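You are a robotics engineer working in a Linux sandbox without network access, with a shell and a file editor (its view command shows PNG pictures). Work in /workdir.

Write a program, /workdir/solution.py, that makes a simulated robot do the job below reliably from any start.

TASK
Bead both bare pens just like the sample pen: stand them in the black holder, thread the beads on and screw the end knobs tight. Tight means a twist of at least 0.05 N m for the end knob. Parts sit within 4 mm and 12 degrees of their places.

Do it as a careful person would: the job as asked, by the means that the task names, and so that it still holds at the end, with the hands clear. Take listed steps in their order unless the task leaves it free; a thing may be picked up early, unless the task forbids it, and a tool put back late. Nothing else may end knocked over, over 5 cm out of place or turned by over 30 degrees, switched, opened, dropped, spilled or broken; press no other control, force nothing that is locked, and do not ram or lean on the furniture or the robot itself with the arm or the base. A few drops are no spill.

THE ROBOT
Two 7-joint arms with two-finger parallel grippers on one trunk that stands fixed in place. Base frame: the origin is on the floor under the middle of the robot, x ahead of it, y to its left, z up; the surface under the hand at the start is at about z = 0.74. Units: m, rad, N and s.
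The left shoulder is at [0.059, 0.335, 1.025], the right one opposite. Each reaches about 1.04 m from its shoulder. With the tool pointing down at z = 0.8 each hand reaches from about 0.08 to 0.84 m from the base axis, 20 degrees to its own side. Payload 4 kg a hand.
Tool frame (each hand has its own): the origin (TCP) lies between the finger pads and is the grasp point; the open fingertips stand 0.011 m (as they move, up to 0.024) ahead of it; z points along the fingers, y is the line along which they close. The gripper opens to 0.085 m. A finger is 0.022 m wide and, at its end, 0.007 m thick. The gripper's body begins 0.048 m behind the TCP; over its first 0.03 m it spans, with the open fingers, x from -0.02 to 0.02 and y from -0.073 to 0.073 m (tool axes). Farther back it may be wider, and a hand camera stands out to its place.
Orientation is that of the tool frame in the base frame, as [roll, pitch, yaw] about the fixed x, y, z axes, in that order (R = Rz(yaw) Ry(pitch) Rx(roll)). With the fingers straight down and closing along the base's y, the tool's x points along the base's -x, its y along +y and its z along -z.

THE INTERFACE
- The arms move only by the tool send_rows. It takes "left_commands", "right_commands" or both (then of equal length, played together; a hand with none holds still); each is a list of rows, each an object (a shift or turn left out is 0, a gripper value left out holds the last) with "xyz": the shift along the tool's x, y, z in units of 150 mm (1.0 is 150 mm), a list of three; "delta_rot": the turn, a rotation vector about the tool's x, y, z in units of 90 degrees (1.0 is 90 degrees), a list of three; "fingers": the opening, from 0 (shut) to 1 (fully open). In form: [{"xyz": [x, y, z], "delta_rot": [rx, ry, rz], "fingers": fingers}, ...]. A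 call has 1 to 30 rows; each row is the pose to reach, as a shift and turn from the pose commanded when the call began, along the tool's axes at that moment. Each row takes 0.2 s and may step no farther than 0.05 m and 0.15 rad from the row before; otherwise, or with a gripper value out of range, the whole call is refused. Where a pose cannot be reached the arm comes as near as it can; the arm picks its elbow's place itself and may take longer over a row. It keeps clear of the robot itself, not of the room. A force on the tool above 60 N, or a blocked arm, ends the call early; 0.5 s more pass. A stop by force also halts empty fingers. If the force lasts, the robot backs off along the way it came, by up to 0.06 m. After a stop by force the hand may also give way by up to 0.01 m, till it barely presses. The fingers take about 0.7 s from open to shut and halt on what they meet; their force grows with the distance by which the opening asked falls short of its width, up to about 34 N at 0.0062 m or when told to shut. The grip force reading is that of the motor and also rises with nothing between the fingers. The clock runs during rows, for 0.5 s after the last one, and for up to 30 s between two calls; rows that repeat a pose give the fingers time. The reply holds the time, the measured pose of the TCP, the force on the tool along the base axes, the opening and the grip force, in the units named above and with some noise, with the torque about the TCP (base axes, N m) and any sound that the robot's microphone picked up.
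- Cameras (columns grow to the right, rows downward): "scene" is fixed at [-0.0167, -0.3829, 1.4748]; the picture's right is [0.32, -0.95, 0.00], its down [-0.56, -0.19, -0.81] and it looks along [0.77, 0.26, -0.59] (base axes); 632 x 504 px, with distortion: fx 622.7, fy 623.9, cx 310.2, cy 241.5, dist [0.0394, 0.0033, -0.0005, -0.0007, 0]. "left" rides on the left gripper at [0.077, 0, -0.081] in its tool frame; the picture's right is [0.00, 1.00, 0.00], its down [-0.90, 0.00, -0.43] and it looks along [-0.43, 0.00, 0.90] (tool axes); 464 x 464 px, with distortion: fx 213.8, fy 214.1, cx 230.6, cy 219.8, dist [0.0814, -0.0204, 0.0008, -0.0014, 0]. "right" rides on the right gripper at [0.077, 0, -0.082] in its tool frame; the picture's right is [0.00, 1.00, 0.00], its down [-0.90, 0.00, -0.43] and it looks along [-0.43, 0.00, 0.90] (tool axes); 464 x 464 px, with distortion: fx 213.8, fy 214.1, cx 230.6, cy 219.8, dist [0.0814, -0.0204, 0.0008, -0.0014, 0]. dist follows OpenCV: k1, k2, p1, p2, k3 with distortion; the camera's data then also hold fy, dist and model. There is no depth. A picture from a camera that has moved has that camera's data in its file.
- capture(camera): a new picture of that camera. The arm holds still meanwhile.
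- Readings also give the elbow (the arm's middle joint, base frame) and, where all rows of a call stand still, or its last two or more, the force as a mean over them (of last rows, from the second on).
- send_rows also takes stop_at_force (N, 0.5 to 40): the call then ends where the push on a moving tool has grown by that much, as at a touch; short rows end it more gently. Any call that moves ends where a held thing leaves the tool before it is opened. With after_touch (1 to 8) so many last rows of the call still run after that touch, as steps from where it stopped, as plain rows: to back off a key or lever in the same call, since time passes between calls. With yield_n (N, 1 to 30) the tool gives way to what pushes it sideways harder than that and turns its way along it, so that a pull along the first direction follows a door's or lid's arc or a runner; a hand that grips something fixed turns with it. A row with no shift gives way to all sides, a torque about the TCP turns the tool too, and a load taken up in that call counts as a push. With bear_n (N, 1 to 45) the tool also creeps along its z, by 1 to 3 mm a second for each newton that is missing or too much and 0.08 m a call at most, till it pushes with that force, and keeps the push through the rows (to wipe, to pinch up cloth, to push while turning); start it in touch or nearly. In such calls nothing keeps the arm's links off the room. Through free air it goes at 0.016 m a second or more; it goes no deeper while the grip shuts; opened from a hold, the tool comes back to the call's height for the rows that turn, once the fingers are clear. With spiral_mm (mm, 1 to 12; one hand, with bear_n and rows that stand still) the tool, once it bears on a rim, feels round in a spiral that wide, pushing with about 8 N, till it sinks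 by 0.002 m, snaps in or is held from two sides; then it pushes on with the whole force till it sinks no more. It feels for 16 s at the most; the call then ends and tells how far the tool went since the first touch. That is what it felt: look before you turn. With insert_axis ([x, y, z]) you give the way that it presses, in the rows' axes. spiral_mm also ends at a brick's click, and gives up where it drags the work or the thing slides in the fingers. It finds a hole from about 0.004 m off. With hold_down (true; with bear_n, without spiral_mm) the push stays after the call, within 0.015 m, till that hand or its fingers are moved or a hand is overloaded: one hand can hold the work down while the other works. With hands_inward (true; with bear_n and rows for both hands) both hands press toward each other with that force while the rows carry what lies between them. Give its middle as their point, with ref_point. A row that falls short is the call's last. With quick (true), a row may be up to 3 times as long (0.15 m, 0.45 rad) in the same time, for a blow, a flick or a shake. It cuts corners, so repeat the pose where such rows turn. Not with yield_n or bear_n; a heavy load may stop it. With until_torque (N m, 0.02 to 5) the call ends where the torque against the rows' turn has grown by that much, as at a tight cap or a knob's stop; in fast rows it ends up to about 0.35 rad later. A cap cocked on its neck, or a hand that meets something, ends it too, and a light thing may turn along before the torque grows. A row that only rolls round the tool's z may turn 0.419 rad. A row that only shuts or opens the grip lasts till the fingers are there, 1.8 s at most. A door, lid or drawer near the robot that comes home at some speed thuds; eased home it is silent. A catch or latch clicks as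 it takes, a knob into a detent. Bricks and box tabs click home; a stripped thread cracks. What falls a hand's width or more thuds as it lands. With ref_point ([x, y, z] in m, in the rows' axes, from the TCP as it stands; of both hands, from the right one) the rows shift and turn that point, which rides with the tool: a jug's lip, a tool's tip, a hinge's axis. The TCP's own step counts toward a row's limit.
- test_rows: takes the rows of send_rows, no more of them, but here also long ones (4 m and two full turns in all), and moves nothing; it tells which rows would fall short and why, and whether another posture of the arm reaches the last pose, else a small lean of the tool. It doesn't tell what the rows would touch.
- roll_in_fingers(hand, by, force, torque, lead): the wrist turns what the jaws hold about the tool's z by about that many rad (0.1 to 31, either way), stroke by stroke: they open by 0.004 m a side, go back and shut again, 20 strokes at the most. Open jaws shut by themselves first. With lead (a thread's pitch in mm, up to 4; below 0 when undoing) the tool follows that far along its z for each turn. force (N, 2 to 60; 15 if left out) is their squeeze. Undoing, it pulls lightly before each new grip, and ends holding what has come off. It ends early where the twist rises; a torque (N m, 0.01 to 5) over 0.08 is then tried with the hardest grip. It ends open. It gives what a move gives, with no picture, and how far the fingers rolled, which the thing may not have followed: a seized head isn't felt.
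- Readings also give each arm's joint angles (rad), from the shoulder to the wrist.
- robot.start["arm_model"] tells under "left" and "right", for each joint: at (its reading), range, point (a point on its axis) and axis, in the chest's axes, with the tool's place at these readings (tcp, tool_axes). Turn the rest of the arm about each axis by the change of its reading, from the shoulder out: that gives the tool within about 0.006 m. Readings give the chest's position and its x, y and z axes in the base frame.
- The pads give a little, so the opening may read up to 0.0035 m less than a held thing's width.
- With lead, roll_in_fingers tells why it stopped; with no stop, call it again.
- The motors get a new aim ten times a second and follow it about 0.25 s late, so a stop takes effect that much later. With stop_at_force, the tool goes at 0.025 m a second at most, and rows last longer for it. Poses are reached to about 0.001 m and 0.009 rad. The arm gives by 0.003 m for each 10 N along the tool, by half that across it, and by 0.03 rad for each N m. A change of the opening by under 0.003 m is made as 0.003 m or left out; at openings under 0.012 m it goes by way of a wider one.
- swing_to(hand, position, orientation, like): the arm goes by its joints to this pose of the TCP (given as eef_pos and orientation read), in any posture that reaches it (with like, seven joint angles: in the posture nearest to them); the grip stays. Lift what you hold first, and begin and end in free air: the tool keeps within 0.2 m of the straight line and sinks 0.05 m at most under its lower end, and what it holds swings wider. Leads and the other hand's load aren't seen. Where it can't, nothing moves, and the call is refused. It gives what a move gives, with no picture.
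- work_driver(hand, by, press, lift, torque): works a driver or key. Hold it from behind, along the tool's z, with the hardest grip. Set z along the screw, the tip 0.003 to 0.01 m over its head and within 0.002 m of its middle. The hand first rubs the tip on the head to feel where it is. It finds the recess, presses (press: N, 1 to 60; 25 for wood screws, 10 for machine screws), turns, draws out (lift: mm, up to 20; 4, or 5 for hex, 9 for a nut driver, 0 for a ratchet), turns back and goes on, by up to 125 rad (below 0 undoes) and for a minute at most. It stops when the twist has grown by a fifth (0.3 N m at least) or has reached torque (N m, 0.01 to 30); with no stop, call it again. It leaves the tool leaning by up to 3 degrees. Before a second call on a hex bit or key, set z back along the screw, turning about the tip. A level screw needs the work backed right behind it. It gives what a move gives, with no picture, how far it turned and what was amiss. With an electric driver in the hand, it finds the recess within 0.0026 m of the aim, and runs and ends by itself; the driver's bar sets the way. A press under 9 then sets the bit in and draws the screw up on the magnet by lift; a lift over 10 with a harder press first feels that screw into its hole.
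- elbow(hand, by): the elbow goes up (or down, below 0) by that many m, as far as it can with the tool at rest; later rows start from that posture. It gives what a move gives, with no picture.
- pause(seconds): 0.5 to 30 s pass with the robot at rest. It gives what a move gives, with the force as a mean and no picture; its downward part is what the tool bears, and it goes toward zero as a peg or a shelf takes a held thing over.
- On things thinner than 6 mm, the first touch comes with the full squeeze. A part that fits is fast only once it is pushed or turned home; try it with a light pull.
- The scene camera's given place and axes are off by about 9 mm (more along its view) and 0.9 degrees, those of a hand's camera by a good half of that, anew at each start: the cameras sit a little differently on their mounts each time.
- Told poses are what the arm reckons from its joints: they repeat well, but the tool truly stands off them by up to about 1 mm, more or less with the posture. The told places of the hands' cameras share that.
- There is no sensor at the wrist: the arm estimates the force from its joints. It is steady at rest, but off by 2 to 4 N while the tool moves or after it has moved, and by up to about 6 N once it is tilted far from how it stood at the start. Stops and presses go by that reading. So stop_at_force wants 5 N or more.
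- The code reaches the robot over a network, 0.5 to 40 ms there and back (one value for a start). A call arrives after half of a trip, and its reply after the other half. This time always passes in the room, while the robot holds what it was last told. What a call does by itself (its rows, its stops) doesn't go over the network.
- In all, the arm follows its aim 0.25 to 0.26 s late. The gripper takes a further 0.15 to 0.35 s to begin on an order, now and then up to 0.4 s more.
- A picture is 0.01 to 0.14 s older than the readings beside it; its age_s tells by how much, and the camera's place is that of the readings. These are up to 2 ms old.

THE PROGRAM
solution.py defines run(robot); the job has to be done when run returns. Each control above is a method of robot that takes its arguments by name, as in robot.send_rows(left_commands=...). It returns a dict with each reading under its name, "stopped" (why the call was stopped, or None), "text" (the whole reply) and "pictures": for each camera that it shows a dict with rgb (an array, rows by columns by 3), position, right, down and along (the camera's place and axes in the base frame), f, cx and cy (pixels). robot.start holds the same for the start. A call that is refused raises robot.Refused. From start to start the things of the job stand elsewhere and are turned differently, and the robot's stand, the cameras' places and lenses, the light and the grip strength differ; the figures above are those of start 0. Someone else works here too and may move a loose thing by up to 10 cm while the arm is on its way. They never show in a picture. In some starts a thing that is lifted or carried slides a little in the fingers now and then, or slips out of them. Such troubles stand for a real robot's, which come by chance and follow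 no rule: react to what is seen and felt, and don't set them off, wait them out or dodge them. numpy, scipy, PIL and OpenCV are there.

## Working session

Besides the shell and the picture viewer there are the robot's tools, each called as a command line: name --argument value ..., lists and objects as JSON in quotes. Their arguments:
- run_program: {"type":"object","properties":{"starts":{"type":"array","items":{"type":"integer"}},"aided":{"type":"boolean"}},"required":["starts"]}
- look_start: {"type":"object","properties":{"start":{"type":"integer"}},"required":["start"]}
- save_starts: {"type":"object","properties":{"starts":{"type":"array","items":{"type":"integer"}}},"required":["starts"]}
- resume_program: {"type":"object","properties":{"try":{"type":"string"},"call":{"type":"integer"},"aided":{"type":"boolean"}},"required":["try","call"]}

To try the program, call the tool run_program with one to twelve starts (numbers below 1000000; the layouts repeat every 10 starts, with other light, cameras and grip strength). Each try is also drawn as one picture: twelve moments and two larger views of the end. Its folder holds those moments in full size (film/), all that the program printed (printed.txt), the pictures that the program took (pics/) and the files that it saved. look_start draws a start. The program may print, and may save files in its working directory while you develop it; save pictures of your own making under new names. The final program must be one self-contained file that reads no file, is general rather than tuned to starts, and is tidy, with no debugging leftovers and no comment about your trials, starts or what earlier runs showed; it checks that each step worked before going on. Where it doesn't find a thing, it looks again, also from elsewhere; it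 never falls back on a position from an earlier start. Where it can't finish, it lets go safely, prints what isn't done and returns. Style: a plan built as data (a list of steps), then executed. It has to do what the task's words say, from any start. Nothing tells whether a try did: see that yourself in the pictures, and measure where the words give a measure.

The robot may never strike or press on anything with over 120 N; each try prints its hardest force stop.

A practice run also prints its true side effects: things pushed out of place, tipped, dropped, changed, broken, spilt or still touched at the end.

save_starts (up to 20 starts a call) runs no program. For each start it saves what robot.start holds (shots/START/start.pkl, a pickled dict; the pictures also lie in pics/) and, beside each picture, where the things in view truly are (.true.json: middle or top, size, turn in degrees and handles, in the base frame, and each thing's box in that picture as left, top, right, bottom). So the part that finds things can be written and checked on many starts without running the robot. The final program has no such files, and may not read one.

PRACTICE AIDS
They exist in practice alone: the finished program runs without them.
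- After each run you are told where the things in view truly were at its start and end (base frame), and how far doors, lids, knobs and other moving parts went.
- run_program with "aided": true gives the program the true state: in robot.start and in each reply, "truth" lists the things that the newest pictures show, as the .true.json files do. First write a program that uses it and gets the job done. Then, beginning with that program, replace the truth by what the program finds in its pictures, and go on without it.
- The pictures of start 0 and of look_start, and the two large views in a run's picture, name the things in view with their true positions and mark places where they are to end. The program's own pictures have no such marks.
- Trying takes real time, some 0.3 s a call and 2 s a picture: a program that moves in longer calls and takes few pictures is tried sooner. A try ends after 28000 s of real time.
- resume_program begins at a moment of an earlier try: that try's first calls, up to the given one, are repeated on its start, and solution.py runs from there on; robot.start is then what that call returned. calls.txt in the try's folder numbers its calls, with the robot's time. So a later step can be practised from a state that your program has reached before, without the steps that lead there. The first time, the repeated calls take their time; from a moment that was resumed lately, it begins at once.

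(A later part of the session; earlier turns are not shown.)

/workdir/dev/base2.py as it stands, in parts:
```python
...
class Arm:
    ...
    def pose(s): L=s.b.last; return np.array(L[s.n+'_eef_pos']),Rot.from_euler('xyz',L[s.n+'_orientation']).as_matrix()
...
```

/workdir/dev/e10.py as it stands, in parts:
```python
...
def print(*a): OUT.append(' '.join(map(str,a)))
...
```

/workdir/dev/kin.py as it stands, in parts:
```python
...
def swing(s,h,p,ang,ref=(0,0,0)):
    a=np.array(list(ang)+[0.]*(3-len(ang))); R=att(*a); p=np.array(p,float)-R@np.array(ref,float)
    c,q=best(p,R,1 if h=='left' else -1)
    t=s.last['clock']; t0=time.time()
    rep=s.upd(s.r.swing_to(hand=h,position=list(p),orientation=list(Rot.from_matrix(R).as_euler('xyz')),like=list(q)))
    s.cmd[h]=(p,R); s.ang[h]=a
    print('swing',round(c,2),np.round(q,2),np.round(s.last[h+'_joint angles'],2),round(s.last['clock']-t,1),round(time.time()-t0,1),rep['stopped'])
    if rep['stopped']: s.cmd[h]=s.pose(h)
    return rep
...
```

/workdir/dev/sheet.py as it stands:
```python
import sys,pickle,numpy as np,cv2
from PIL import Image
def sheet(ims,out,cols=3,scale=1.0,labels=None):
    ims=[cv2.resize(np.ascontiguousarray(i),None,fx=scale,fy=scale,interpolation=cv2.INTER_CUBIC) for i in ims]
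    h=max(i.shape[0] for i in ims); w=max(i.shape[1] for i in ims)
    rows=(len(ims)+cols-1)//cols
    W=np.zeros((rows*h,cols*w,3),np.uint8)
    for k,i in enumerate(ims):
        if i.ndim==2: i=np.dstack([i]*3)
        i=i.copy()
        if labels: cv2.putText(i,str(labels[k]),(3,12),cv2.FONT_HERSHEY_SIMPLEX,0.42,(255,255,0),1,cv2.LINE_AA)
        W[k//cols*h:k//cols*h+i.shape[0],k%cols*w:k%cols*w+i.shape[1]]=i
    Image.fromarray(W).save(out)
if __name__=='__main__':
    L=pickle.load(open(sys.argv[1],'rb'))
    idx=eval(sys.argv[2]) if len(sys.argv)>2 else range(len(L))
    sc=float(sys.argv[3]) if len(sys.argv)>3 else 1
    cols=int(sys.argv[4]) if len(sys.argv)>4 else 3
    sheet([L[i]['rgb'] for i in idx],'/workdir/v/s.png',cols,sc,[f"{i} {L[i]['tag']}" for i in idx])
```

View /workdir/v/s.png

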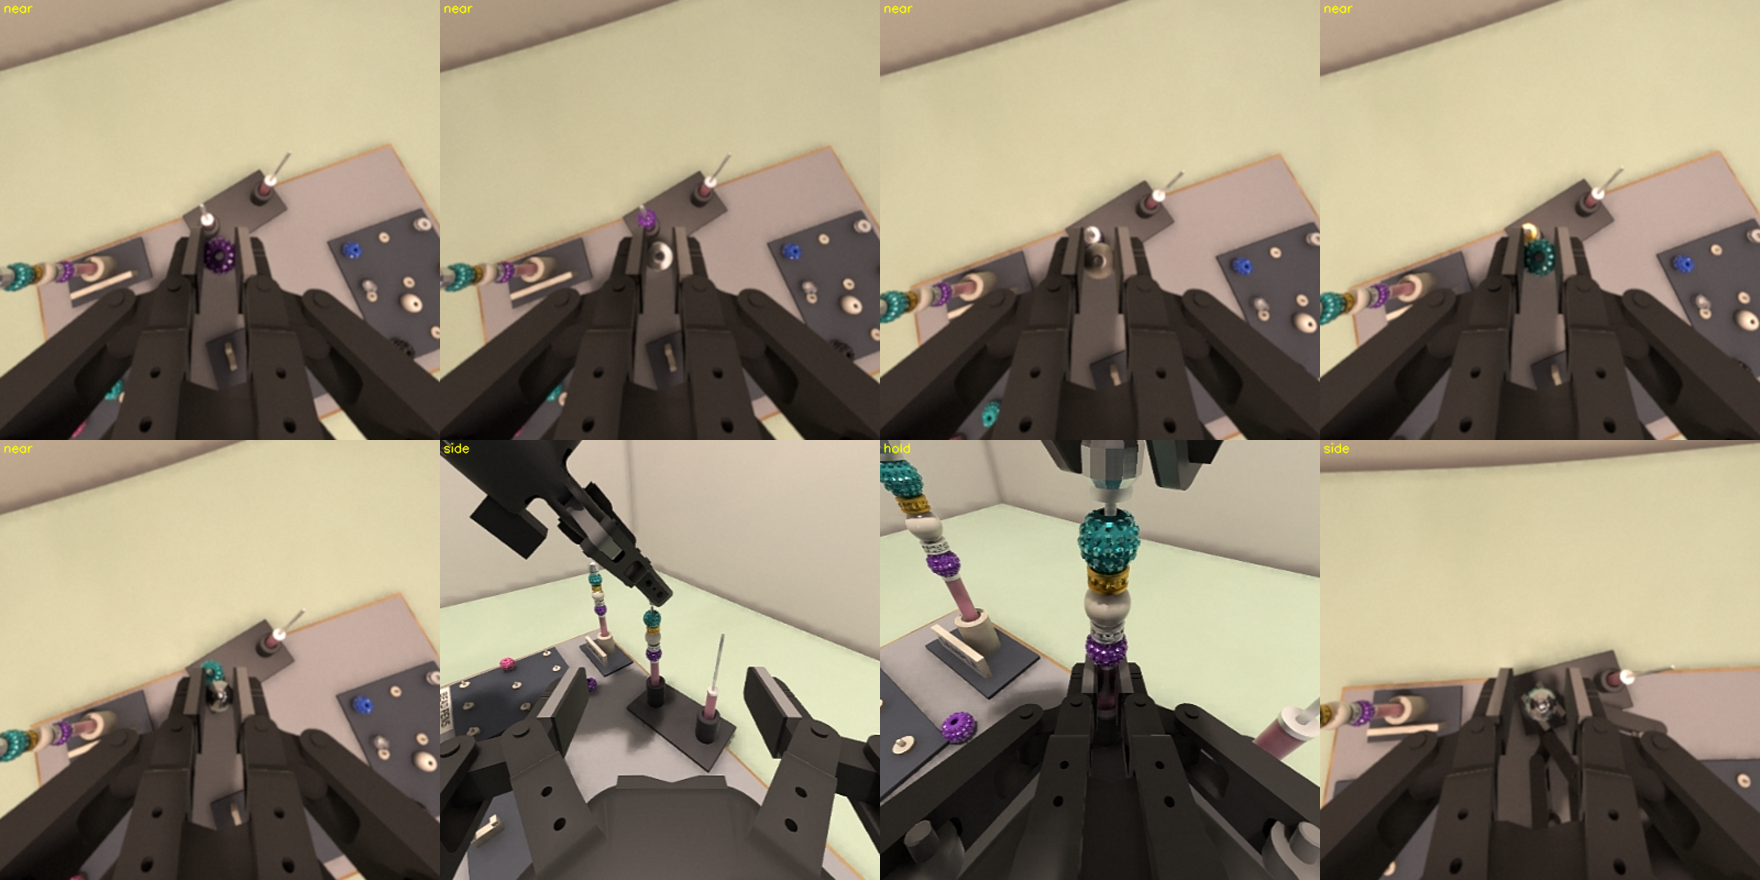

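```bash
mkdir -p /workdir/src; cd /workdir; cat > src/a_model.py <<'E'
"""Beads two bare pens like the sample pen.

The job is a list of steps (see make_plan). Every step finds what it needs in the hand cameras,
acts, checks the result and tries again where the check fails. Lengths are in metres, angles in
degrees unless a name says otherwise.
"""
import itertools
from dataclasses import dataclass, field
from functools import lru_cache

import cv2
import numpy as np
from scipy import ndimage, optimize
from scipy.spatial.transform import Rotation

MM = 0.001
UP = np.array([0.0, 0.0, 1.0])

# ---------------------------------------------------------------- shapes of the equipment
# Heights are in the base frame; outlines (x0, x1, y0, y1) are in the frame of the work board.

TABLE_Z, BOARD_Z, PLATE_Z, PEG_Z, PIN_Z = 0.740, 0.748, 0.753, 0.757, 0.763
BOARD = (-0.130, 0.130, -0.260, 0.260)
PEG_PLATES = [(-0.113, 0.037, 0.112, 0.246), (-0.113, 0.037, -0.246, -0.112)]
REST_PLATE = (-0.112, -0.022, -0.048, 0.082)
SAMPLE_PLATE = (0.070, 0.127, 0.122, 0.220)
DARK_PLATES = PEG_PLATES + [REST_PLATE, SAMPLE_PLATE]
SIGN, SIGN_Z = (0.076, 0.088, 0.133, 0.209), 0.792
CRADLES = [(x - 0.011, x + 0.011, y - 0.004, y + 0.004) for x in (-0.094, -0.039) for y in (0.004, 0.053)]
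CRADLE_Z = 0.774
PEGS = [(x, s * y) for s in (1, -1) for x in (-0.095, -0.038, 0.019) for y in (0.130, 0.179, 0.228)]
PEG_RADIUS = 6 * MM
SAMPLE = (0.105, 0.171)
SAMPLE_COLLAR_Z = 0.832

HOLDER_HALF, HOLDER_PLATE = (0.065, 0.035), 6 * MM
SOCKET_OFFSET, SOCKET_RADIUS, SOCKET_BORE, SOCKET_HEIGHT, SOCKET_DEPTH = 0.040, 0.0125, 0.0075, 0.044, 0.038

# Distances along a pen from its writing tip.
PEN_CONE, PEN_BARREL, PEN_COLLAR, PEN_LENGTH = 0.012, 0.075, 0.078, 0.150
PEN_RADIUS, ROD_RADIUS = 6 * MM, 1.5 * MM


@dataclass(frozen=True)
class Kind:
    name: str
    radius: float
    height: float


BEADS = [Kind(name, 8.9 * MM, 16 * MM) for name in ("purple bead", "teal bead", "pearl bead")]
SPACERS = [Kind(name, 7.4 * MM, 8 * MM) for name in ("gold spacer", "silver spacer")]
PURPLE, TEAL, PEARL = BEADS
GOLD, SILVER = SPACERS
KNOB = Kind("end knob", 7.9 * MM, 16 * MM)
OTHER = Kind("other thing", 9 * MM, 16 * MM)


class Trouble(Exception):
    """Something did not work out; the step in hand may be tried again."""


# ---------------------------------------------------------------- geometry

def unit(v):
    v = np.asarray(v, float)
    return v / np.maximum(np.linalg.norm(v, axis=-1, keepdims=True), 1e-12)


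def length(v):
    return np.linalg.norm(v, axis=-1)


def turn(axis, degrees):
    c, s = np.cos(np.radians(degrees)), np.sin(np.radians(degrees))
    i, j = {"x": (1, 2), "y": (2, 0), "z": (0, 1)}[axis]
    matrix = np.eye(3)
    matrix[i, i], matrix[i, j], matrix[j, i], matrix[j, j] = c, -s, s, c
    return matrix


def heading(degrees):
    a = np.radians(degrees)
    return np.stack([np.cos(a), np.sin(a), np.zeros_like(a)], -1)


def bearing(v):
    return float(np.degrees(np.arctan2(v[1], v[0])))


def wrapped(degrees):
    return (degrees + 180) % 360 - 180


def attitude(azimuth, tilt):
    """Tool axes with the camera on the side of the azimuth and the fingers tilted toward it."""
    return turn("z", azimuth) @ turn("y", -tilt) @ np.diag([1.0, -1.0, -1.0])


def rotvec(matrix):
    return Rotation.from_matrix(matrix).as_rotvec()


def rotation(vector):
    return Rotation.from_rotvec(vector).as_matrix()


def at_height(point, z):
    return np.array([point[0], point[1], z])


def across(direction):
    """Two unit vectors at right angles to each direction."""
    u = unit(np.cross(direction, [0.6, 0.8, 0.001]))
    return u, np.cross(unit(direction), u)


def square_grid(reach, step):
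    ticks = np.arange(-round(reach / step), round(reach / step) + 1) * step
    return np.array([(x, y, 0.0) for x in ticks for y in ticks])


def climb(score, start, reach, step, rounds=3):
    """The point near start, at its height, with the best score; searched from coarse to fine."""
    best, value = np.array(start, float), 0.0
    for _ in range(rounds):
        points = best + square_grid(reach, step)
        values = score(points)
        best, value = points[np.argmax(values)], float(np.max(values))
        reach, step = step, step / 3
    return best, value


@dataclass
class Frame:
    """An upright frame that stands somewhere on the floor plan."""
    origin: np.ndarray
    yaw: float

    def to_base(self, points):
        return np.asarray(points, float) @ turn("z", self.yaw).T + at_height(self.origin, 0)

    def to_local(self, points):
        return (np.asarray(points, float) - at_height(self.origin, 0)) @ turn("z", self.yaw)

    def prism(self, outline, top):
        x0, x1, y0, y1 = outline
        x, y, _ = self.to_base([(x0 + x1) / 2, (y0 + y1) / 2, 0])
        return (x, y, (x1 - x0) / 2, (y1 - y0) / 2, 0.0, np.radians(self.yaw), top)


def post(centre, radius, top):
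    return (centre[0], centre[1], 0.0, 0.0, radius, 0.0, top)


def inside(points, outline, margin=0.0):
    x0, x1, y0, y1 = outline
    x, y = points[..., 0], points[..., 1]
    return (x > x0 - margin) & (x < x1 + margin) & (y > y0 - margin) & (y < y1 + margin)


def gaps(points, prisms):
    """Sideways and upward distance from each point (rows) to each upright prism (columns)."""
    x, y, half_x, half_y, radius, yaw, top = np.asarray(prisms).T
    dx, dy = points[:, :1] - x, points[:, 1:2] - y
    u = np.abs(dx * np.cos(yaw) + dy * np.sin(yaw)) - half_x
    v = np.abs(dy * np.cos(yaw) - dx * np.sin(yaw)) - half_y
    sideways = np.hypot(np.maximum(u, 0), np.maximum(v, 0)) + np.minimum(np.maximum(u, v), 0) - radius
    return sideways, points[:, 2:] - top


def clearance(points, prisms):
    sideways, upward = gaps(points, prisms)
    outside = np.hypot(np.maximum(sideways, 0), np.maximum(upward, 0))
    return float(np.min(outside + np.minimum(np.maximum(sideways, upward), 0)))


# ---------------------------------------------------------------- the hand and the arm

CAMERA = np.array([0.077, 0.0, -0.081])
FULL_OPENING = 0.085
PAD_HALF = 0.011
SHOULDER = np.array([0.06, 0.335, 1.025])
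UPPER_ARM, FOREARM, HAND = 0.4208, 0.3143, 0.3095
JOINT_LIMITS = np.degrees([3.054, 2.199, 3.054, 2.53, 3.054, 2.042, 3.054])


def fingertip(width):
    """How far the fingertips stand ahead of the TCP at this opening."""
    return float(np.interp(width, [0, 0.02, 0.035, 0.06, 0.085], [0.024, 0.0238, 0.023, 0.0187, 0.011]))


def hand_solids(width):
    """The hand as convex solids, each given by two rectangles (half x, y0, y1, z) in tool axes."""
    half, tip = width / 2, fingertip(width)
    elbow_y, elbow_z = 0.061 + 0.14 * width, -0.070 - 0.25 * width
    finger = [((PAD_HALF, half, half + 0.0075, tip), (PAD_HALF, half, half + 0.0085, tip - 0.041)),
              ((0.014, half, half + 0.027, tip - 0.043), (0.015, half, half + 0.031, tip - 0.058)),
              ((0.017, half, half + 0.031, tip - 0.058), (0.019, 0.010, elbow_y, elbow_z))]
    solids = [[(sx * x, side * y, z) for x, y0, y1, z in solid for sx in (-1, 1) for y in (y0, y1)]
              for side in (-1, 1) for solid in finger]
    blocks = [(-0.020, 0.020, 0.035, -0.048, -0.100), (-0.036, 0.036, 0.036, -0.100, -0.310),
              (-0.052, -0.028, 0.016, -0.085, -0.120), (0.038, 0.094, 0.013, -0.087, -0.120),
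              (0.035, 0.078, 0.046, -0.140, -0.162)]
    solids += [[(x, y, z) for z in (z0, z1) for x in (x0, x1) for y in (-y1, y1)] for x0, x1, y1, z0, z1 in blocks]
    return np.array(solids)


@lru_cache(maxsize=None)
def hand_points(width):
    """Points on the hand's skin in tool axes: close ones on the pads, sparse ones on the rest."""
    clouds = []
    for index, corners in enumerate(hand_solids(width)):
        corners = corners.reshape(2, 2, 2, 3)
        step = 0.004 if index in (0, 3) else 0.012
        spans = [length(corners[1, 1, 1] - c) for c in (corners[0, 1, 1], corners[1, 0, 1], corners[1, 1, 0])]
        ticks = [np.linspace(0, 1, int(span / step) + 2) for span in spans]
        weights = [np.stack([1 - t, t], 1) for t in ticks]
        cloud = np.einsum("ia,jb,kc,abcd->ijkd", *weights, corners)
        skin = np.ones(cloud.shape[:3], bool)
        skin[1:-1, 1:-1, 1:-1] = False
        clouds.append(cloud[skin])
    return np.vstack([clouds[0], clouds[3]]), np.vstack([c for i, c in enumerate(clouds) if i not in (0, 3)])


def tool_pose(joints, side):
    """Pose of the TCP for joint angles in degrees; side is 1 for the left arm, -1 for the right."""
    q = joints * [-side, 1, side, 1, side, 1, side]
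    upper = turn("z", q[0]) @ turn("y", q[1]) @ turn("z", q[2])
    lower = upper @ turn("y", q[3]) @ turn("z", q[4])
    hand = lower @ turn("y", q[5]) @ turn("z", q[6] + 180)
    return SHOULDER * [1, side, 1] + UPPER_ARM * upper[:, 2] + FOREARM * lower[:, 2] + HAND * hand[:, 2], hand


def posture(position, axes, side):
    """The easiest joint angles for a tool pose and their strain, which is over 1 near a limit."""
    shoulder = SHOULDER * [1, side, 1]
    wrist = position - HAND * axes[:, 2]
    reach, along = length(wrist - shoulder), unit(wrist - shoulder)
    best = (np.inf, None)
    if not 0.27 < reach < UPPER_ARM + FOREARM - 0.008:
        return best
    foot = (UPPER_ARM ** 2 - FOREARM ** 2 + reach ** 2) / (2 * reach)
    above = unit(UP - along * along[2])
    outward = side * np.cross(above, along)
    for swivel in np.radians([-20, 0, 15, 30, 50]):
        offset = np.sqrt(UPPER_ARM ** 2 - foot ** 2) * (np.cos(swivel) * above + np.sin(swivel) * outward)
        upper = unit(foot * along + offset)
        q1, q2 = bearing(upper), np.degrees(np.arccos(upper[2]))
        frame = turn("z", q1) @ turn("y", q2)
        lower = unit(wrist - shoulder - UPPER_ARM * upper) @ frame
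        q3, q4 = bearing(lower), np.degrees(np.arccos(np.clip(lower[2], -1, 1)))
        rest = (frame @ turn("z", q3) @ turn("y", q4)).T @ axes @ turn("z", 180)
        for sign in (1, -1):
            q5, q7 = bearing(sign * rest[:, 2]), bearing(sign * rest[2] * [-1, 1, 1])
            q6 = sign * np.degrees(np.arccos(np.clip(rest[2, 2], -1, 1)))
            q = np.array([-side * q1, q2, side * q3, q4, side * q5, q6, side * q7])
            strain = (0.5 * (swivel - 0.2) ** 2 + (q5 / 150) ** 2 + (q7 / 330) ** 2
                      + np.sum((np.maximum(np.abs(q) - JOINT_LIMITS + 17, 0) / 13) ** 2)
                      + (max(reach - 0.70, 0) / 0.03) ** 2)
            if strain < best[0]:
                best = (strain, q)
    return best

E
cat > src/b_view.py <<'E'

# ---------------------------------------------------------------- pictures

class View:
    """A picture from a hand camera, with its lens and its place corrected by mount."""

    def __init__(self, picture, pose, width, mount):
        self.rgb = picture["rgb"].astype(np.float32)
        self.grey = np.log(self.rgb.mean(2) + 12)
        self.pose = pose
        self.focal = np.array([picture["f"], picture.get("fy", picture["f"])])
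        self.middle = np.array([picture["cx"], picture["cy"]])
        self.lens = picture.get("dist", np.zeros(5))
        u, _, vt = np.linalg.svd(np.array([picture["right"], picture["down"], picture["along"]]).T)
        self.told = np.array(picture["position"], float), u @ vt
        self.remount(mount)
        self.free = self.free_pixels(width)
        self.tensor = self.edge_tensor()

    def remount(self, mount):
        position, axes = self.told
        self.position, self.axes = position + axes @ mount[:3], axes @ rotation(mount[3:])

    def free_pixels(self, width):
        """1 where the picture shows the room, 0 where it shows this hand."""
        free = np.ones(self.grey.shape, np.uint8)
        blend = np.linspace(0, 1, 6)[:, None, None]
        for solid in hand_solids(width)[:7]:
            points = (blend * solid[:4] + (1 - blend) * solid[4:]) @ self.pose[1].T + self.pose[0]
            hull = cv2.convexHull(np.clip(self.pixel(points.reshape(-1, 3)), -2000, 2000).astype(np.int32))
            cv2.fillConvexPoly(free, hull, 0)
        free[[0, -1]] = free[:, [0, -1]] = 0
        return cv2.erode(free, np.ones((9, 9), np.uint8)).astype(np.float32)

    def edge_tensor(self):
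        r, g, b = cv2.split(np.log(cv2.GaussianBlur(self.rgb, (0, 0), 0.6) + 12))
        channels = cv2.merge([(r + g + b) / 3, 1.6 * (r - g), 0.8 * (r + g - 2 * b)])
        dx = cv2.Sobel(channels, cv2.CV_32F, 1, 0, scale=1 / 8)
        dy = cv2.Sobel(channels, cv2.CV_32F, 0, 1, scale=1 / 8)
        return cv2.merge([(dx * dx).sum(2), (dx * dy).sum(2), (dy * dy).sum(2)])

    def pixel(self, points):
        local = (np.asarray(points, float) - self.position) @ self.axes
        depth = np.maximum(local[..., 2], 0.01)
        x, y = local[..., 0] / depth, local[..., 1] / depth
        k1, k2, p1, p2, k3 = self.lens
        r2 = np.minimum(x * x + y * y, 3.0)
        gain = 1 + r2 * (k1 + r2 * (k2 + r2 * k3))
        bent = [x * gain + 2 * p1 * x * y + p2 * (r2 + 2 * x * x), y * gain + p1 * (r2 + 2 * y * y) + 2 * p2 * x * y]
        return np.stack(bent, -1) * self.focal + self.middle

    @staticmethod
    def read(image, pixels):
        flat = np.clip(pixels.reshape(-1, 2), -9, 9999).astype(np.float32)
        padded = np.resize(flat, (len(flat) // 1024 + 1, 1024, 2))
        values = cv2.remap(image, padded, None, cv2.INTER_LINEAR, borderMode=cv2.BORDER_CONSTANT)
        return values.reshape((-1,) + image.shape[2:])[:len(flat)].reshape(pixels.shape[:-1] + image.shape[2:])

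    def colour(self, points):
        return self.read(self.rgb, self.pixel(points))

    def lightness(self, points):
        return self.read(self.grey, self.pixel(points))

    def sees(self, points):
        return self.read(self.free, self.pixel(points)) > 0.99

    def edge(self, points, tangents, faint=0.04):
        """From 0 to 1: how clearly an edge runs through each point along its tangent."""
        pixels = self.pixel(points)
        tx, ty = np.moveaxis(unit(self.pixel(points + 0.2 * MM * tangents) - pixels), -1, 0)
        xx, xy, yy = np.moveaxis(self.read(self.tensor, pixels), -1, 0)
        along = np.sqrt(np.maximum(xx * tx * tx + 2 * xy * tx * ty + yy * ty * ty, 0))
        normal = np.sqrt(np.maximum(xx + yy - along * along, 0))
        return np.maximum(normal - 1.5 * along, 0) / (normal + faint)

    def ring(self, centres, radius, normal=None, count=24):
        """Points and tangents of circles; without a normal, the outlines of balls."""
        centres = np.asarray(centres, float)[..., None, :]
        u, v = across(centres - self.position if normal is None else normal)
        c, s, _ = heading(np.arange(count) * 360 / count).T[..., None]
        return centres + radius * (c * u + s * v), c * v - s * u


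# ---------------------------------------------------------------- finding the board, calibrating

def find_board(views):
    """The board's frame from the pattern of its dark plates, and how well that pattern fits."""
    cell = 4 * MM
    cells = np.stack(np.meshgrid(np.arange(0.35, 1.1, cell), np.arange(-0.6, 0.6, cell), [PLATE_Z], indexing="ij"), -1)[:, :, 0]
    seen = np.array([view.sees(cells) for view in views])
    shades = np.array([view.lightness(cells) for view in views])
    shades -= np.array([np.median(s[m]) for s, m in zip(shades, seen)])[:, None, None]
    plan = ((shades * seen).sum(0) / np.maximum(seen.sum(0), 1)).astype(np.float32)
    ticks = np.arange(-72, 73) * cell
    window = np.stack(np.meshgrid(ticks[20:-20], ticks, [0.0], indexing="ij"), -1)[:, :, 0]
    best = (-1.0, None)
    for yaw in np.arange(-30, 31, 1.5):
        local = window @ turn("z", yaw)
        pattern = np.where(np.any([inside(local, p) for p in DARK_PLATES], 0), -1.0, -0.25 * inside(local, BOARD))
        mask = inside(local, BOARD, 0.02).astype(np.float32)
        fit = np.nan_to_num(cv2.matchTemplate(plan, pattern.astype(np.float32), cv2.TM_CCOEFF_NORMED, mask=mask), posinf=0)
        i, j = np.unravel_index(np.argmax(fit), fit.shape)
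        if fit[i, j] > best[0]:
            best = (float(fit[i, j]), Frame(cells[i + window.shape[0] // 2, j + window.shape[1] // 2], yaw))
    return best[1], best[0]


def peg_tops(board):
    return board.to_base([(x, y, PEG_Z) for x, y in PEGS])


def fit_peg(view, centre):
    """The middle of a bare peg's pale top near centre, or None."""
    spokes = heading(np.arange(32) * 360 / 32)
    radii = PEG_RADIUS + np.linspace(-2.5, 2.5, 21) * MM
    design = np.c_[spokes[:, :2], np.ones(32)]
    for _ in range(3):
        profile = view.colour(centre + spokes[:, None] * radii[:, None]).mean(-1)
        fall = np.maximum(-np.diff(profile), 0) ** 2 + 1e-9
        found = (fall * (radii[1:] + radii[:-1]) / 2).sum(1) / fall.sum(1)
        weights = np.ones(32)
        for _ in range(4):
            circle = np.linalg.lstsq(design * weights[:, None], found * weights, rcond=None)[0]
            misfit = found - design @ circle
            weights = 1 / np.hypot(1, misfit / (0.3 * MM))
        centre = centre + [circle[0], circle[1], 0]
    contrast = np.median(profile[:, 4] / (profile[:, -2] + 1))
    if np.std(misfit) < 0.4 * MM and abs(circle[2] - PEG_RADIUS) < 0.6 * MM and contrast > 1.6:
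        return centre
    return None


def sight_pegs(view, board, reach):
    """(index, pixel) of the bare pegs in a view; they may lie up to reach from where board puts them."""
    sightings, pegs = [], peg_tops(board)
    steep = unit(view.position - pegs)[:, 2] > 0.7
    for plate in (np.arange(9), np.arange(9, 18)):
        plate = [i for i in plate if steep[i] and view.sees(view.ring(pegs[i], 0.012, UP)[0]).all()]
        if len(plate) < 3:
            continue

        def contrast(shifts):
            centres = shifts[:, None] + pegs[plate]
            pale, dark = (view.lightness(view.ring(centres, r, UP, 8)[0]) for r in (4 * MM, 9 * MM))
            return (pale - dark).mean((1, 2))

        shift, _ = climb(contrast, np.zeros(3), reach, 1.5 * MM, rounds=2)
        found = [(i, fit_peg(view, pegs[i] + shift)) for i in plate]
        sightings += [(i, view.pixel(centre)) for i, centre in found if centre is not None]
    return sightings


def calibrate(views, board):
    """Fits the board's frame and each camera's mount to the pegs; views holds a list for each hand."""
    mounts = np.zeros((len(views), 6))
    for reach in (15 * MM, 3 * MM):
        sightings = [[(view, sight_pegs(view, board, reach)) for view in group] for group in views]
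        counts = [sum(len(seen) for _, seen in group) for group in sightings]
        if min(counts) < 12:
            raise Trouble("too few pegs are in view to calibrate the cameras")

        def misfit(x):
            pegs = peg_tops(Frame(x[:2] * MM, x[2])) + x[3] * MM * UP
            errors = [x[3:4] / 2, x[4:].reshape(-1, 6)[:, :3].ravel() / 15]
            for group, mount in zip(sightings, x[4:].reshape(-1, 6) * MM):
                for view, seen in group:
                    view.remount(mount)
                    if seen:
                        errors.append((view.pixel(pegs[[i for i, _ in seen]]) - [p for _, p in seen]).ravel())
            return np.concatenate(errors)

        start = np.r_[board.origin[:2] / MM, board.yaw, 0, mounts.ravel() / MM]
        fit = optimize.least_squares(misfit, start, loss="soft_l1", f_scale=0.4)
        error = np.median(np.abs(misfit(fit.x)))
        board, mounts = Frame(np.r_[fit.x[:2] * MM, 0], fit.x[2]), fit.x[4:].reshape(-1, 6) * MM
    if error > 0.6:
        raise Trouble("the pegs do not fit one picture of the board")
    DEBUG.update(counts=counts, error=error, dz=fit.x[3], std=np.std(fit.fun))
    return board, mounts

DEBUG = {}
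E
cat > dev/off.py <<'E'
import sys,pickle,glob,time,json
sys.path.insert(0,'/workdir/dev')
from sheet import sheet
for f in sorted(glob.glob('/workdir/src/[a-y]_*.py')): exec(compile(open(f).read(),f,'exec'))
np.set_printoptions(precision=3,suppress=True,linewidth=170)
def mk(p,mount=np.zeros(6)):
    s=p['state']; h=p['cam']
    v=View(p,(np.array(s[h+'_eef_pos']),Rotation.from_euler('xyz',s[h+'_orientation']).as_matrix()),s[h+'_width'],mount); v.pic=p; return v
LOGS=['/workdir/runs/015_start0/log.pkl']+[f'/workdir/runs/016_start{i}/log.pkl' for i in (1,2,3,4,7,8)]
E
cat > dev/t4.py <<'E'
exec(open('/workdir/dev/off.py').read())
res={}
for f in LOGS:
    L=pickle.load(open(f,'rb')); t=time.time()
    V={h:[mk(p) for p in L if p['cam']==h and p['tag'].startswith(('sv','start'))] for h in ('left','right')}
    b,fit=find_board([V['left'][0],V['right'][0]]); t1=time.time()
    b2,m=calibrate([V['left'],V['right']],b)
    pen=min([x for x in L[0]['state']['truth'] if x['name']=='bare pen'],key=lambda x:x['centre'][0])
    print(f[-16:-8],round(fit,2),b.origin[:2],b.yaw,'->',b2.origin[:2],round(b2.yaw,2),b2.to_local(pen['centre'])*1000,DEBUG,round(t1-t,1),round(time.time()-t1,1)); print(m*1000)
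    res[f]=(b2.origin,b2.yaw,m)
pickle.dump(res,open('/workdir/dev/cals.pkl','wb'))
ims=[]
for i in (0,1,3,4,7,8):
    v=mk(L[i],m[0 if L[i]['cam']=='left' else 1]); ims.append((v.rgb*(0.5+0.5*v.free[...,None])+(1-v.free[...,None])*[60,0,0]).astype(np.uint8))
sheet(ims,'/workdir/v/s.png',3,0.8)
E
python3 dev/t4.py
```

```text
5_start0 0.58 [ 0.706 -0.008] -3.0 -> [ 0.716 -0.011] -1.79 [-94.678  -0.298 772.   ] {'counts': [47, 40], 'error': np.float64(0.10804676258146628), 'dz': np.float64(0.10507771148542566), 'std': np.float64(0.19996222708644246)} 0.7 0.5
[[  0.791   0.171  -2.503   0.245  -6.325  -2.131]
 [ -1.984   5.619 -12.16   -7.443  -9.446   4.147]]
6_start1 0.58 [ 0.69 -0.08] -1.5 -> [ 0.695 -0.083] -0.32 [-96.259  -0.441 772.   ] {'counts': [42, 40], 'error': np.float64(0.19076643390457093), 'dz': np.float64(-0.5776121464472554), 'std': np.float64(0.5058681487696146)} 0.7 0.5
[[ -3.886  -1.861   2.289   1.171  -0.452  -4.997]
 [ -1.529   5.102  -2.556 -13.571   7.513   2.033]]
6_start2 0.63 [ 0.69 -0.02] 0.0 -> [ 0.69  -0.025] -0.02 [-94.709   0.194 772.   ] {'counts': [43, 38], 'error': np.float64(0.16910339200691737), 'dz': np.float64(0.09372853264850882), 'std': np.float64(0.3466252689894862)} 0.6 0.6
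[[-4.336  0.333 -2.946  5.781 -7.77  -1.412]
 [-1.378 -4.831 -4.337  3.455 -2.648 -9.501]]
6_start3 0.62 [0.674 0.02 ] -3.0 -> [0.682 0.021] -2.93 [-95.663  -1.391 772.   ] {'counts': [31, 31], 'error': np.float64(0.17170289928543525), 'dz': np.float64(-0.44099294715368065), 'std': np.float64(0.2821348924768727)} 0.6 0.6
[[-1.366 -1.074  4.032  2.363  6.89  -5.238]
 [ 2.271  6.299 -3.847 -3.834  0.436 -3.882]]
6_start4 0.6 [ 0.686 -0.048] -1.5 -> [ 0.697 -0.039] 0.26 [-95.637  -1.254 772.   ] {'counts': [42, 40], 'error': np.float64(0.30984946357432364), 'dz': np.float64(-0.736475003704805), 'std': np.float64(0.6848013406838357)} 0.6 0.5
[[ -4.848  -3.152   6.768  10.488  12.203   0.359]
 [  4.706   3.902  -6.075  -5.444   2.17  -11.429]]
6_start7 0.64 [ 0.694 -0.072] 3.0 -> [ 0.705 -0.077] 2.39 [-94.522   0.414 772.   ] {'counts': [49, 38], 'error': np.float64(0.1528144725882612), 'dz': np.float64(-1.1312545843710422), 'std': np.float64(0.23404932031866096)} 0.6 0.6
[[-0.801  1.005 -9.783 -4.816  3.433 -2.715]
 [-6.412 -1.759 -0.764  0.231 -3.845 21.297]]
6_start8 0.71 [ 0.69 -0.08] 0.0 -> [ 0.69  -0.076] -0.18 [-95.107   0.445 772.   ] {'counts': [45, 23], 'error': np.float64(0.19344795729537623), 'dz': np.float64(1.0340308709128576), 'std': np.float64(0.281474259393308)} 0.6 0.6
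[[ 1.213 -3.995  4.232  2.811  1.86   3.5  ]
 [ 3.61  -1.66  -3.151 -2.043 -3.038  5.495]]
```

View /workdir/v/s.png

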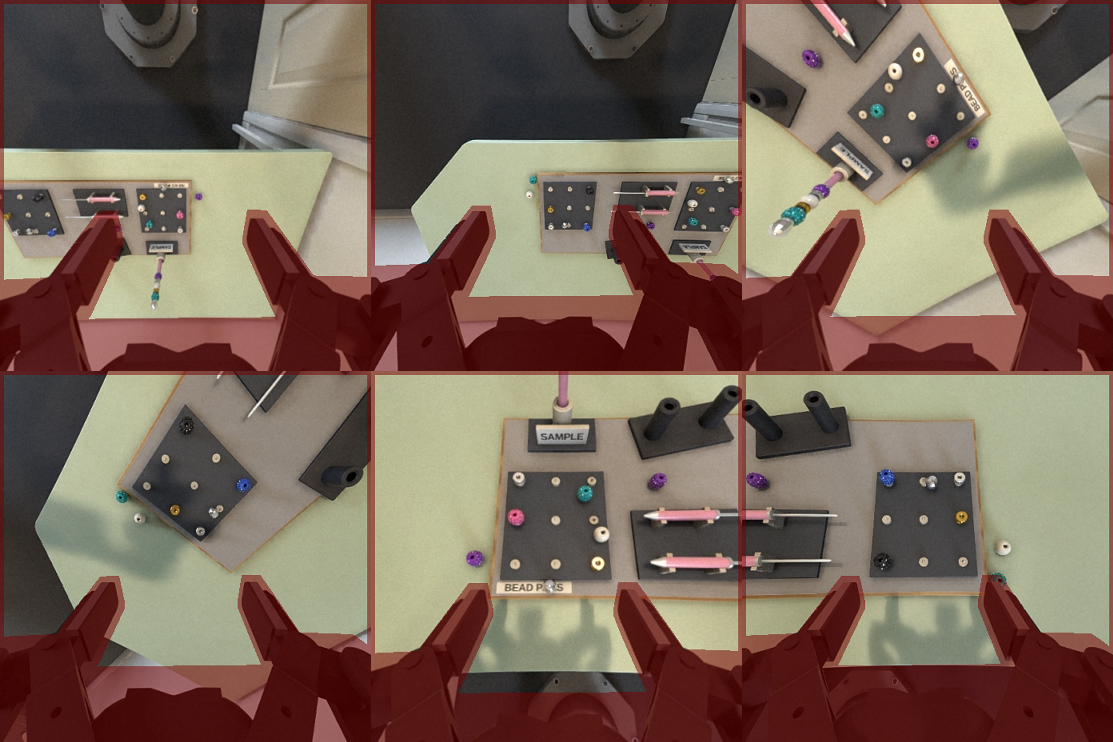

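```bash
cd /workdir; cat > dev/t5.py <<'E'
exec(open('/workdir/dev/off.py').read())
C=pickle.load(open('/workdir/dev/cals.pkl','rb'))
for f in (LOGS[1],LOGS[4],LOGS[5]):
    L=pickle.load(open(f,'rb')); o,yaw,m=C[f]; b=Frame(o,yaw); P=peg_tops(b)
    print(f)
    for k,h in enumerate(('left','right')):
        out=[]
        for p in L:
            if p['cam']!=h: continue
            v=mk(p,m[k]); s=sight_pegs(v,b,0.003)
            if len(s)>=3:
                e=v.pixel(P[[i for i,_ in s]])-[q for _,q in s]; out.append(f"{p['tag'][:10]} age{p.get('age_s',0):.2f} n{len(s)} {e.mean(0).round(1)} {e.std(0).max():.2f}")
        print(h,' | '.join(out))
E
python3 dev/t5.py
```

```text
/workdir/runs/016_start1/log.pkl
left start age0.08 n5 [0.1 0.1] 0.14 | sv -130 0 age0.09 n4 [-0.1 -0.1] 0.19 | sv -70 15 age0.09 n6 [ 0.  -0.4] 0.21 | sv 0 40 age0.08 n6 [-0.6  0.2] 0.34 | sv 25 15 age0.10 n4 [-0.3 -0.1] 0.15 | sv 0 25 age0.10 n4 [ 1.5 -2. ] 0.27 | sv 0 25 age0.07 n5 [0.8 0.3] 0.51 | sv mid age0.09 n4 [-0.8  0. ] 0.34 | sv mid age0.08 n3 [-0.2  0.1] 0.63 | part teal  age0.10 n5 [ 2.4 -2.1] 0.42 | part end k age0.10 n3 [ 1.6 -0.1] 0.22 | part end k age0.09 n3 [ 1.9 -1. ] 0.18 | part end k age0.10 n3 [ 0.3 -0.2] 0.38
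right start age0.09 n4 [0.1 0.1] 0.05 | sv -130 0 age0.10 n5 [0.2 0.5] 0.26 | sv -70 15 age0.10 n5 [-0.1 -0.2] 0.12 | sv 0 40 age0.08 n5 [-0.1 -0.4] 0.11 | sv 25 15 age0.08 n5 [0.1 0.1] 0.14 | sv 0 25 age0.08 n3 [-0.1  0.1] 0.23 | sv 0 25 age0.10 n5 [-0.7 -0.3] 0.27 | sv mid age0.10 n4 [ 0.7 -0.4] 0.22 | sv mid age0.09 n3 [-0.1 -0.6] 0.21
/workdir/runs/016_start4/log.pkl
left start age0.11 n5 [0.2 0.7] 0.12 | sv -130 0 age0.12 n6 [ 1.5 -0.1] 0.11 | sv -70 15 age0.13 n6 [-0.3 -0.8] 0.41 | sv 0 40 age0.13 n5 [-0.  0.] 0.17 | sv 25 15 age0.12 n6 [-0.2  0.1] 0.29 | sv 0 25 age0.13 n4 [-0.6 -0.4] 0.34 | sv 0 25 age0.11 n5 [ 0.8 -0.4] 0.25 | sv mid age0.12 n4 [-0.5 -0.2] 0.41 | sv mid age0.11 n4 [-2.8  0.5] 0.48 | part purpl age0.12 n4 [0.5 0.6] 0.27 | part purpl age0.12 n4 [-0.6  0.6] 0.27 | part purpl age0.12 n6 [1.8 0.4] 0.41 | part purpl age0.12 n4 [1.  1.3] 0.07 | part end k age0.13 n3 [0.3 1.7] 0.18 | part end k age0.12 n4 [ 0.5 -0.5] 0.40
right start age0.12 n5 [-0.   0.6] 0.05 | sv -130 0 age0.13 n5 [-0.3 -0.1] 0.10 | sv -70 15 age0.11 n5 [0.8 0.1] 0.14 | sv 0 40 age0.14 n5 [-1.5 -0.6] 0.26 | sv 25 15 age0.13 n5 [0.7 0. ] 0.19 | sv 0 25 age0.13 n3 [0.3 0.2] 0.15 | sv 0 25 age0.12 n5 [-1.  -0.4] 0.51 | sv mid age0.11 n4 [ 0.2 -0.4] 0.39 | sv mid age0.14 n4 [ 2.2 -0.5] 0.85
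/workdir/runs/016_start7/log.pkl
left start age0.04 n6 [0.2 0.3] 0.07 | sv -130 0 age0.03 n6 [ 0.5 -0. ] 0.21 | sv -70 15 age0.03 n6 [-0.2 -0.2] 0.25 | sv 0 40 age0.02 n6 [0.  0.1] 0.13 | sv 25 15 age0.03 n6 [ 0.2 -0.1] 0.17 | sv 0 25 age0.05 n4 [ 0.7 -0.1] 0.17 | sv 0 25 age0.05 n5 [ 0.6 -0.6] 0.26 | sv mid age0.04 n6 [-1.  -0.7] 0.34 | sv mid age0.03 n4 [-0.1 -0.2] 0.90 | part purpl age0.03 n3 [-0.8 -0.2] 0.26 | part pearl age0.03 n3 [-1.5  0. ] 0.30 | part pearl age0.04 n4 [-1.   0.2] 0.26 | part pearl age0.02 n4 [-0.4 -0.2] 0.28 | part pearl age0.04 n3 [-1.8  0.4] 0.35 | part end k age0.04 n4 [-1.7 -0.4] 0.50 | part end k age0.04 n6 [-0.3 -1. ] 0.48 | part end k age0.03 n4 [-1.9 -0.4] 0.63
right start age0.03 n3 [0.1 0.3] 0.10 | sv -130 0 age0.04 n5 [-0.2  0.2] 0.17 | sv -70 15 age0.02 n5 [-0.3  0. ] 0.33 | sv 0 40 age0.02 n5 [ 0.1 -0.5] 0.23 | sv 25 15 age0.04 n5 [0.4 0. ] 0.23 | sv 0 25 age0.05 n3 [-0.8 -0.2] 0.19 | sv 0 25 age0.02 n5 [-0.9 -0.6] 0.37 | sv mid age0.05 n3 [ 1.  -0.4] 0.27 | sv mid age0.03 n3 [-0.1 -0.4] 0.84 | part end k age0.04 n4 [0.3 0.7] 0.13 | part end k age0.03 n3 [-0.7  0.5] 0.46
```

```bash
cd /workdir; cat > dev/t6.py <<'E'
exec(open('/workdir/dev/off.py').read())
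C=pickle.load(open('/workdir/dev/cals.pkl','rb'))
ims=[]
def lines(h,tip,t=0.0075,x=0.011):
    out=[]
    for s in (-1,1):
        for a,b in [((x,h,tip),(x,h+t,tip)),((x,h,tip),(-x,h,tip)),((-x,h,tip),(-x,h,tip-0.03)),((x,h+t,tip),(x,h+t,tip-0.03)),((x,h,tip),(x,h,tip-0.03))]:
            out.append(np.linspace(a,b,8)*[1,s,1])
    return np.array(out)
for f in LOGS[:6]:
    L=pickle.load(open(f,'rb')); o,yaw,m=C[f]
    for k,h in enumerate(('left','right')):
        P=[p for p in L if p['cam']==h and p['tag'].startswith('sv')]
        med=np.median([p['rgb'] for p in P],0).astype(np.uint8) if 0 else np.max([p['rgb'] for p in P],0)
        v=mk(P[0],m[k]); uv=v.pixel(lines(0.0425,0.011).reshape(-1,3)@v.pose[1].T+v.pose[0])
        big=cv2.resize(med,None,fx=3,fy=3,interpolation=cv2.INTER_CUBIC)
        for u in uv: cv2.circle(big,tuple(np.round((u+0.5)*3-0.5).astype(int)),1,(255,0,0),-1)
        c=np.round(uv[0]*3).astype(int); d=np.round(uv[40]*3).astype(int)
        ims.append(np.hstack([big[c[1]-30:c[1]+200,c[0]-110:c[0]+30],big[d[1]-30:d[1]+200,d[0]-30:d[0]+110]]))
sheet(ims,'/workdir/v/s.png',4,1.3)
E
python3 dev/t6.py
```

```text
(no output)
```

View /workdir/v/s.png

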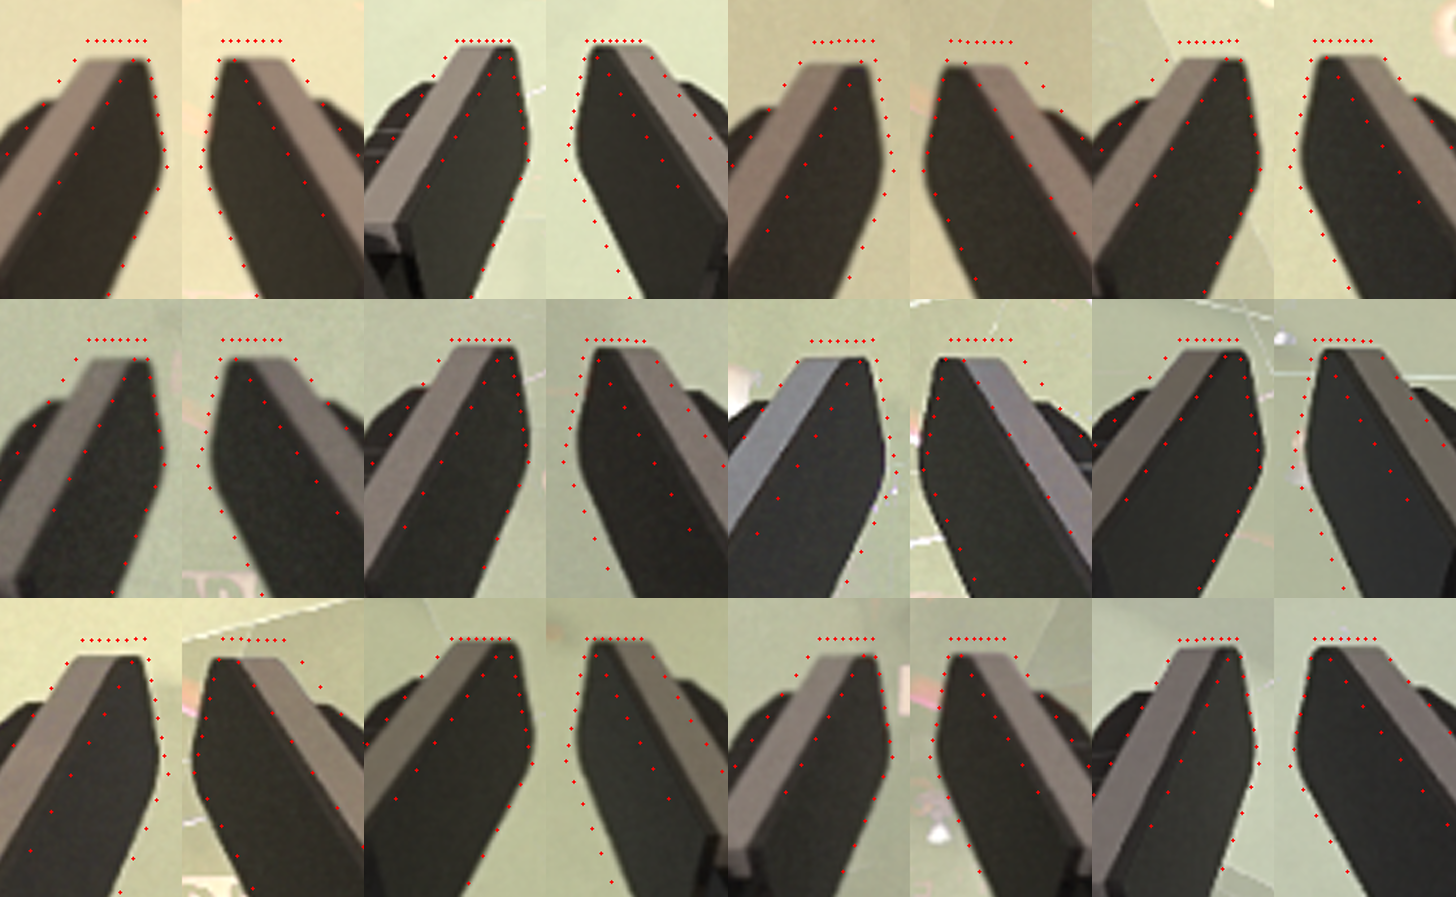

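```bash
cd /workdir; cat > dev/t7.py <<'E'
exec(open('/workdir/dev/off.py').read())
C=pickle.load(open('/workdir/dev/cals.pkl','rb'))
# joint fit of finger geometry with all mounts
def edges(g):
    xt,zt,xb,t,y=g[0],g[1],g[2],g[3],0.0425+g[4]; xo=g[5]
    return np.array([np.linspace(a,b,6) for a,b in [((xt,y+0.002,0.011),(xt,y+0.005,0.011)),((0.006,y,zt),(-0.006,y,zt)),((-xb,y,0.006),(-xb,y,-0.014)),((xo,y+t,0.007),(xo,y+t,0.001))]])
g0=np.array([0.009,0.011,0.011,0.007,0,0.011])
data=[]
for f in LOGS:
    L=pickle.load(open(f,'rb')); o,yaw,m=C[f]; b=Frame(o,yaw); d=[]
    for k,h in enumerate(('left','right')):
        P=[p for p in L if p['cam']==h and p['tag'].startswith(('sv','start'))]
        V=[mk(p,m[k]) for p in P]; S=[sight_pegs(v,b,0.003) for v in V]
        img=np.percentile([v.rgb.mean(2) for v in V],75,axis=0).astype(np.float32); v=V[0]; obs=[]
        for s in (-1,1):
            E=edges(g0)*[1,s,1]; px=v.pixel(E@v.pose[1].T+v.pose[0]); c=v.pixel(np.array([0,s*0.046,0])@v.pose[1].T+v.pose[0])
            t=unit(px[:,-1]-px[:,0]); n=np.c_[t[:,1],-t[:,0]]; n*=np.sign(((px[:,0]-c)*n).sum(1))[:,None]; n=n[:,None]
            G=square_grid(12,0.5)[:,:2][:,None,None]
            sc=(View.read(img,px+G+1.5*n)-View.read(img,px+G-1.5*n)).mean((1,2)); sh=G[sc.argmax(),0,0]
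            r=np.linspace(-3,3,25); prof=View.read(img,(px+sh)[:,:,None]+r[:,None]*n[:,:,None]).mean(1); w=np.maximum(np.diff(prof),0)**2; off=(w*(r[1:]+r[:-1])/2).sum(1)/w.sum(1)
            obs.append((s,(px+sh).mean(1)+off[:,None]*n[:,0],n[:,0]))
        d.append((V,S,obs))
    data.append((o,yaw,m,d))
def one(x,d,g):
    pegs=peg_tops(Frame(x[:2]*MM,x[2]))+x[3]*MM*UP; e=[x[3:4]/2]; ef=[]
    for (V,S,obs),mt in zip(d,x[4:].reshape(2,6)*MM):
        for v,s in zip(V,S):
            v.remount(mt)
            if s: e.append((v.pixel(pegs[[i for i,_ in s]])-[p for _,p in s]).ravel()*0.5)
        v=V[0]
        for s,p,n in obs: ef.append(((v.pixel((edges(g)*[1,s,1])@v.pose[1].T+v.pose[0]).mean(1)-p)*n).sum(1)*3)
    return np.concatenate(e),np.concatenate(ef)
def F(X):
    g=X[:6]*MM; return np.concatenate([np.concatenate(one(x,d[3],g)) for x,d in zip(X[6:].reshape(-1,16),data)]+[(X[:6]-g0/MM)*[0.1,0.5,1,0.5,2,1]])
X=np.r_[g0/MM,np.concatenate([np.r_[o[:2]/MM,yaw,0,m.ravel()/MM] for o,yaw,m,d in data])]
r=optimize.least_squares(F,X,loss='soft_l1',f_scale=0.4,max_nfev=15); print(r.x[:6])
for x,x0,d in zip(r.x[6:].reshape(-1,16),X[6:].reshape(-1,16),data):
    e,ef=one(x,d[3],r.x[:6]*MM); print((x-x0).round(1),(2*e).std().round(2),(ef/3).std().round(2))
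E
time python3 dev/t7.py
```

```text
[ 8.48  11.334 11.222  6.612  0.304 10.64 ]
[-0.1  0.2 -0.1 -0.3 -0.5 -0.1  0.6 -0.   0.6  0.1 -1.1  0.6  0.3  0.9  1.5  1. ] 0.32 0.1
[ 0.3 -0.   0.  -0.2  1.3 -1.2  0.4 -1.4 -1.8 -1.8 -0.5 -0.8 -0.6 -1.5  1.1  0.6] 0.69 0.12
[-0.2  0.3 -0.1 -0.2 -1.  -0.4  0.1 -0.8  1.4  1.6 -1.2  0.7  0.6  1.   1.2  0.5] 0.49 0.18
[-0.1 -0.1 -0.   0.3  1.1 -0.2 -0.7 -0.6 -1.8 -1.8 -1.  -0.1 -0.3 -0.3  1.4  0.7] 0.5 0.13
[-0.4 -0.3 -0.1  0.   0.9 -0.  -0.9 -0.4 -1.7 -1.2 -1.2  1.  -0.8  0.7  1.8  1.2] 0.9 0.09
[-0.3 -0.  -0.2 -0.4 -0.5 -0.9 -0.8 -1.9  0.8  0.9 -0.9  1.9 -0.6  2.1  1.1  1.3] 0.57 0.11
[-0.1 -0.6 -0.1  0.1  0.9 -0.2  0.8  0.2 -1.4 -1.3  1.3  1.3  1.2  1.5 -1.3 -1.6] 0.53 0.19
real	0m12.172s
user	0m12.379s
sys	0m0.968s
```

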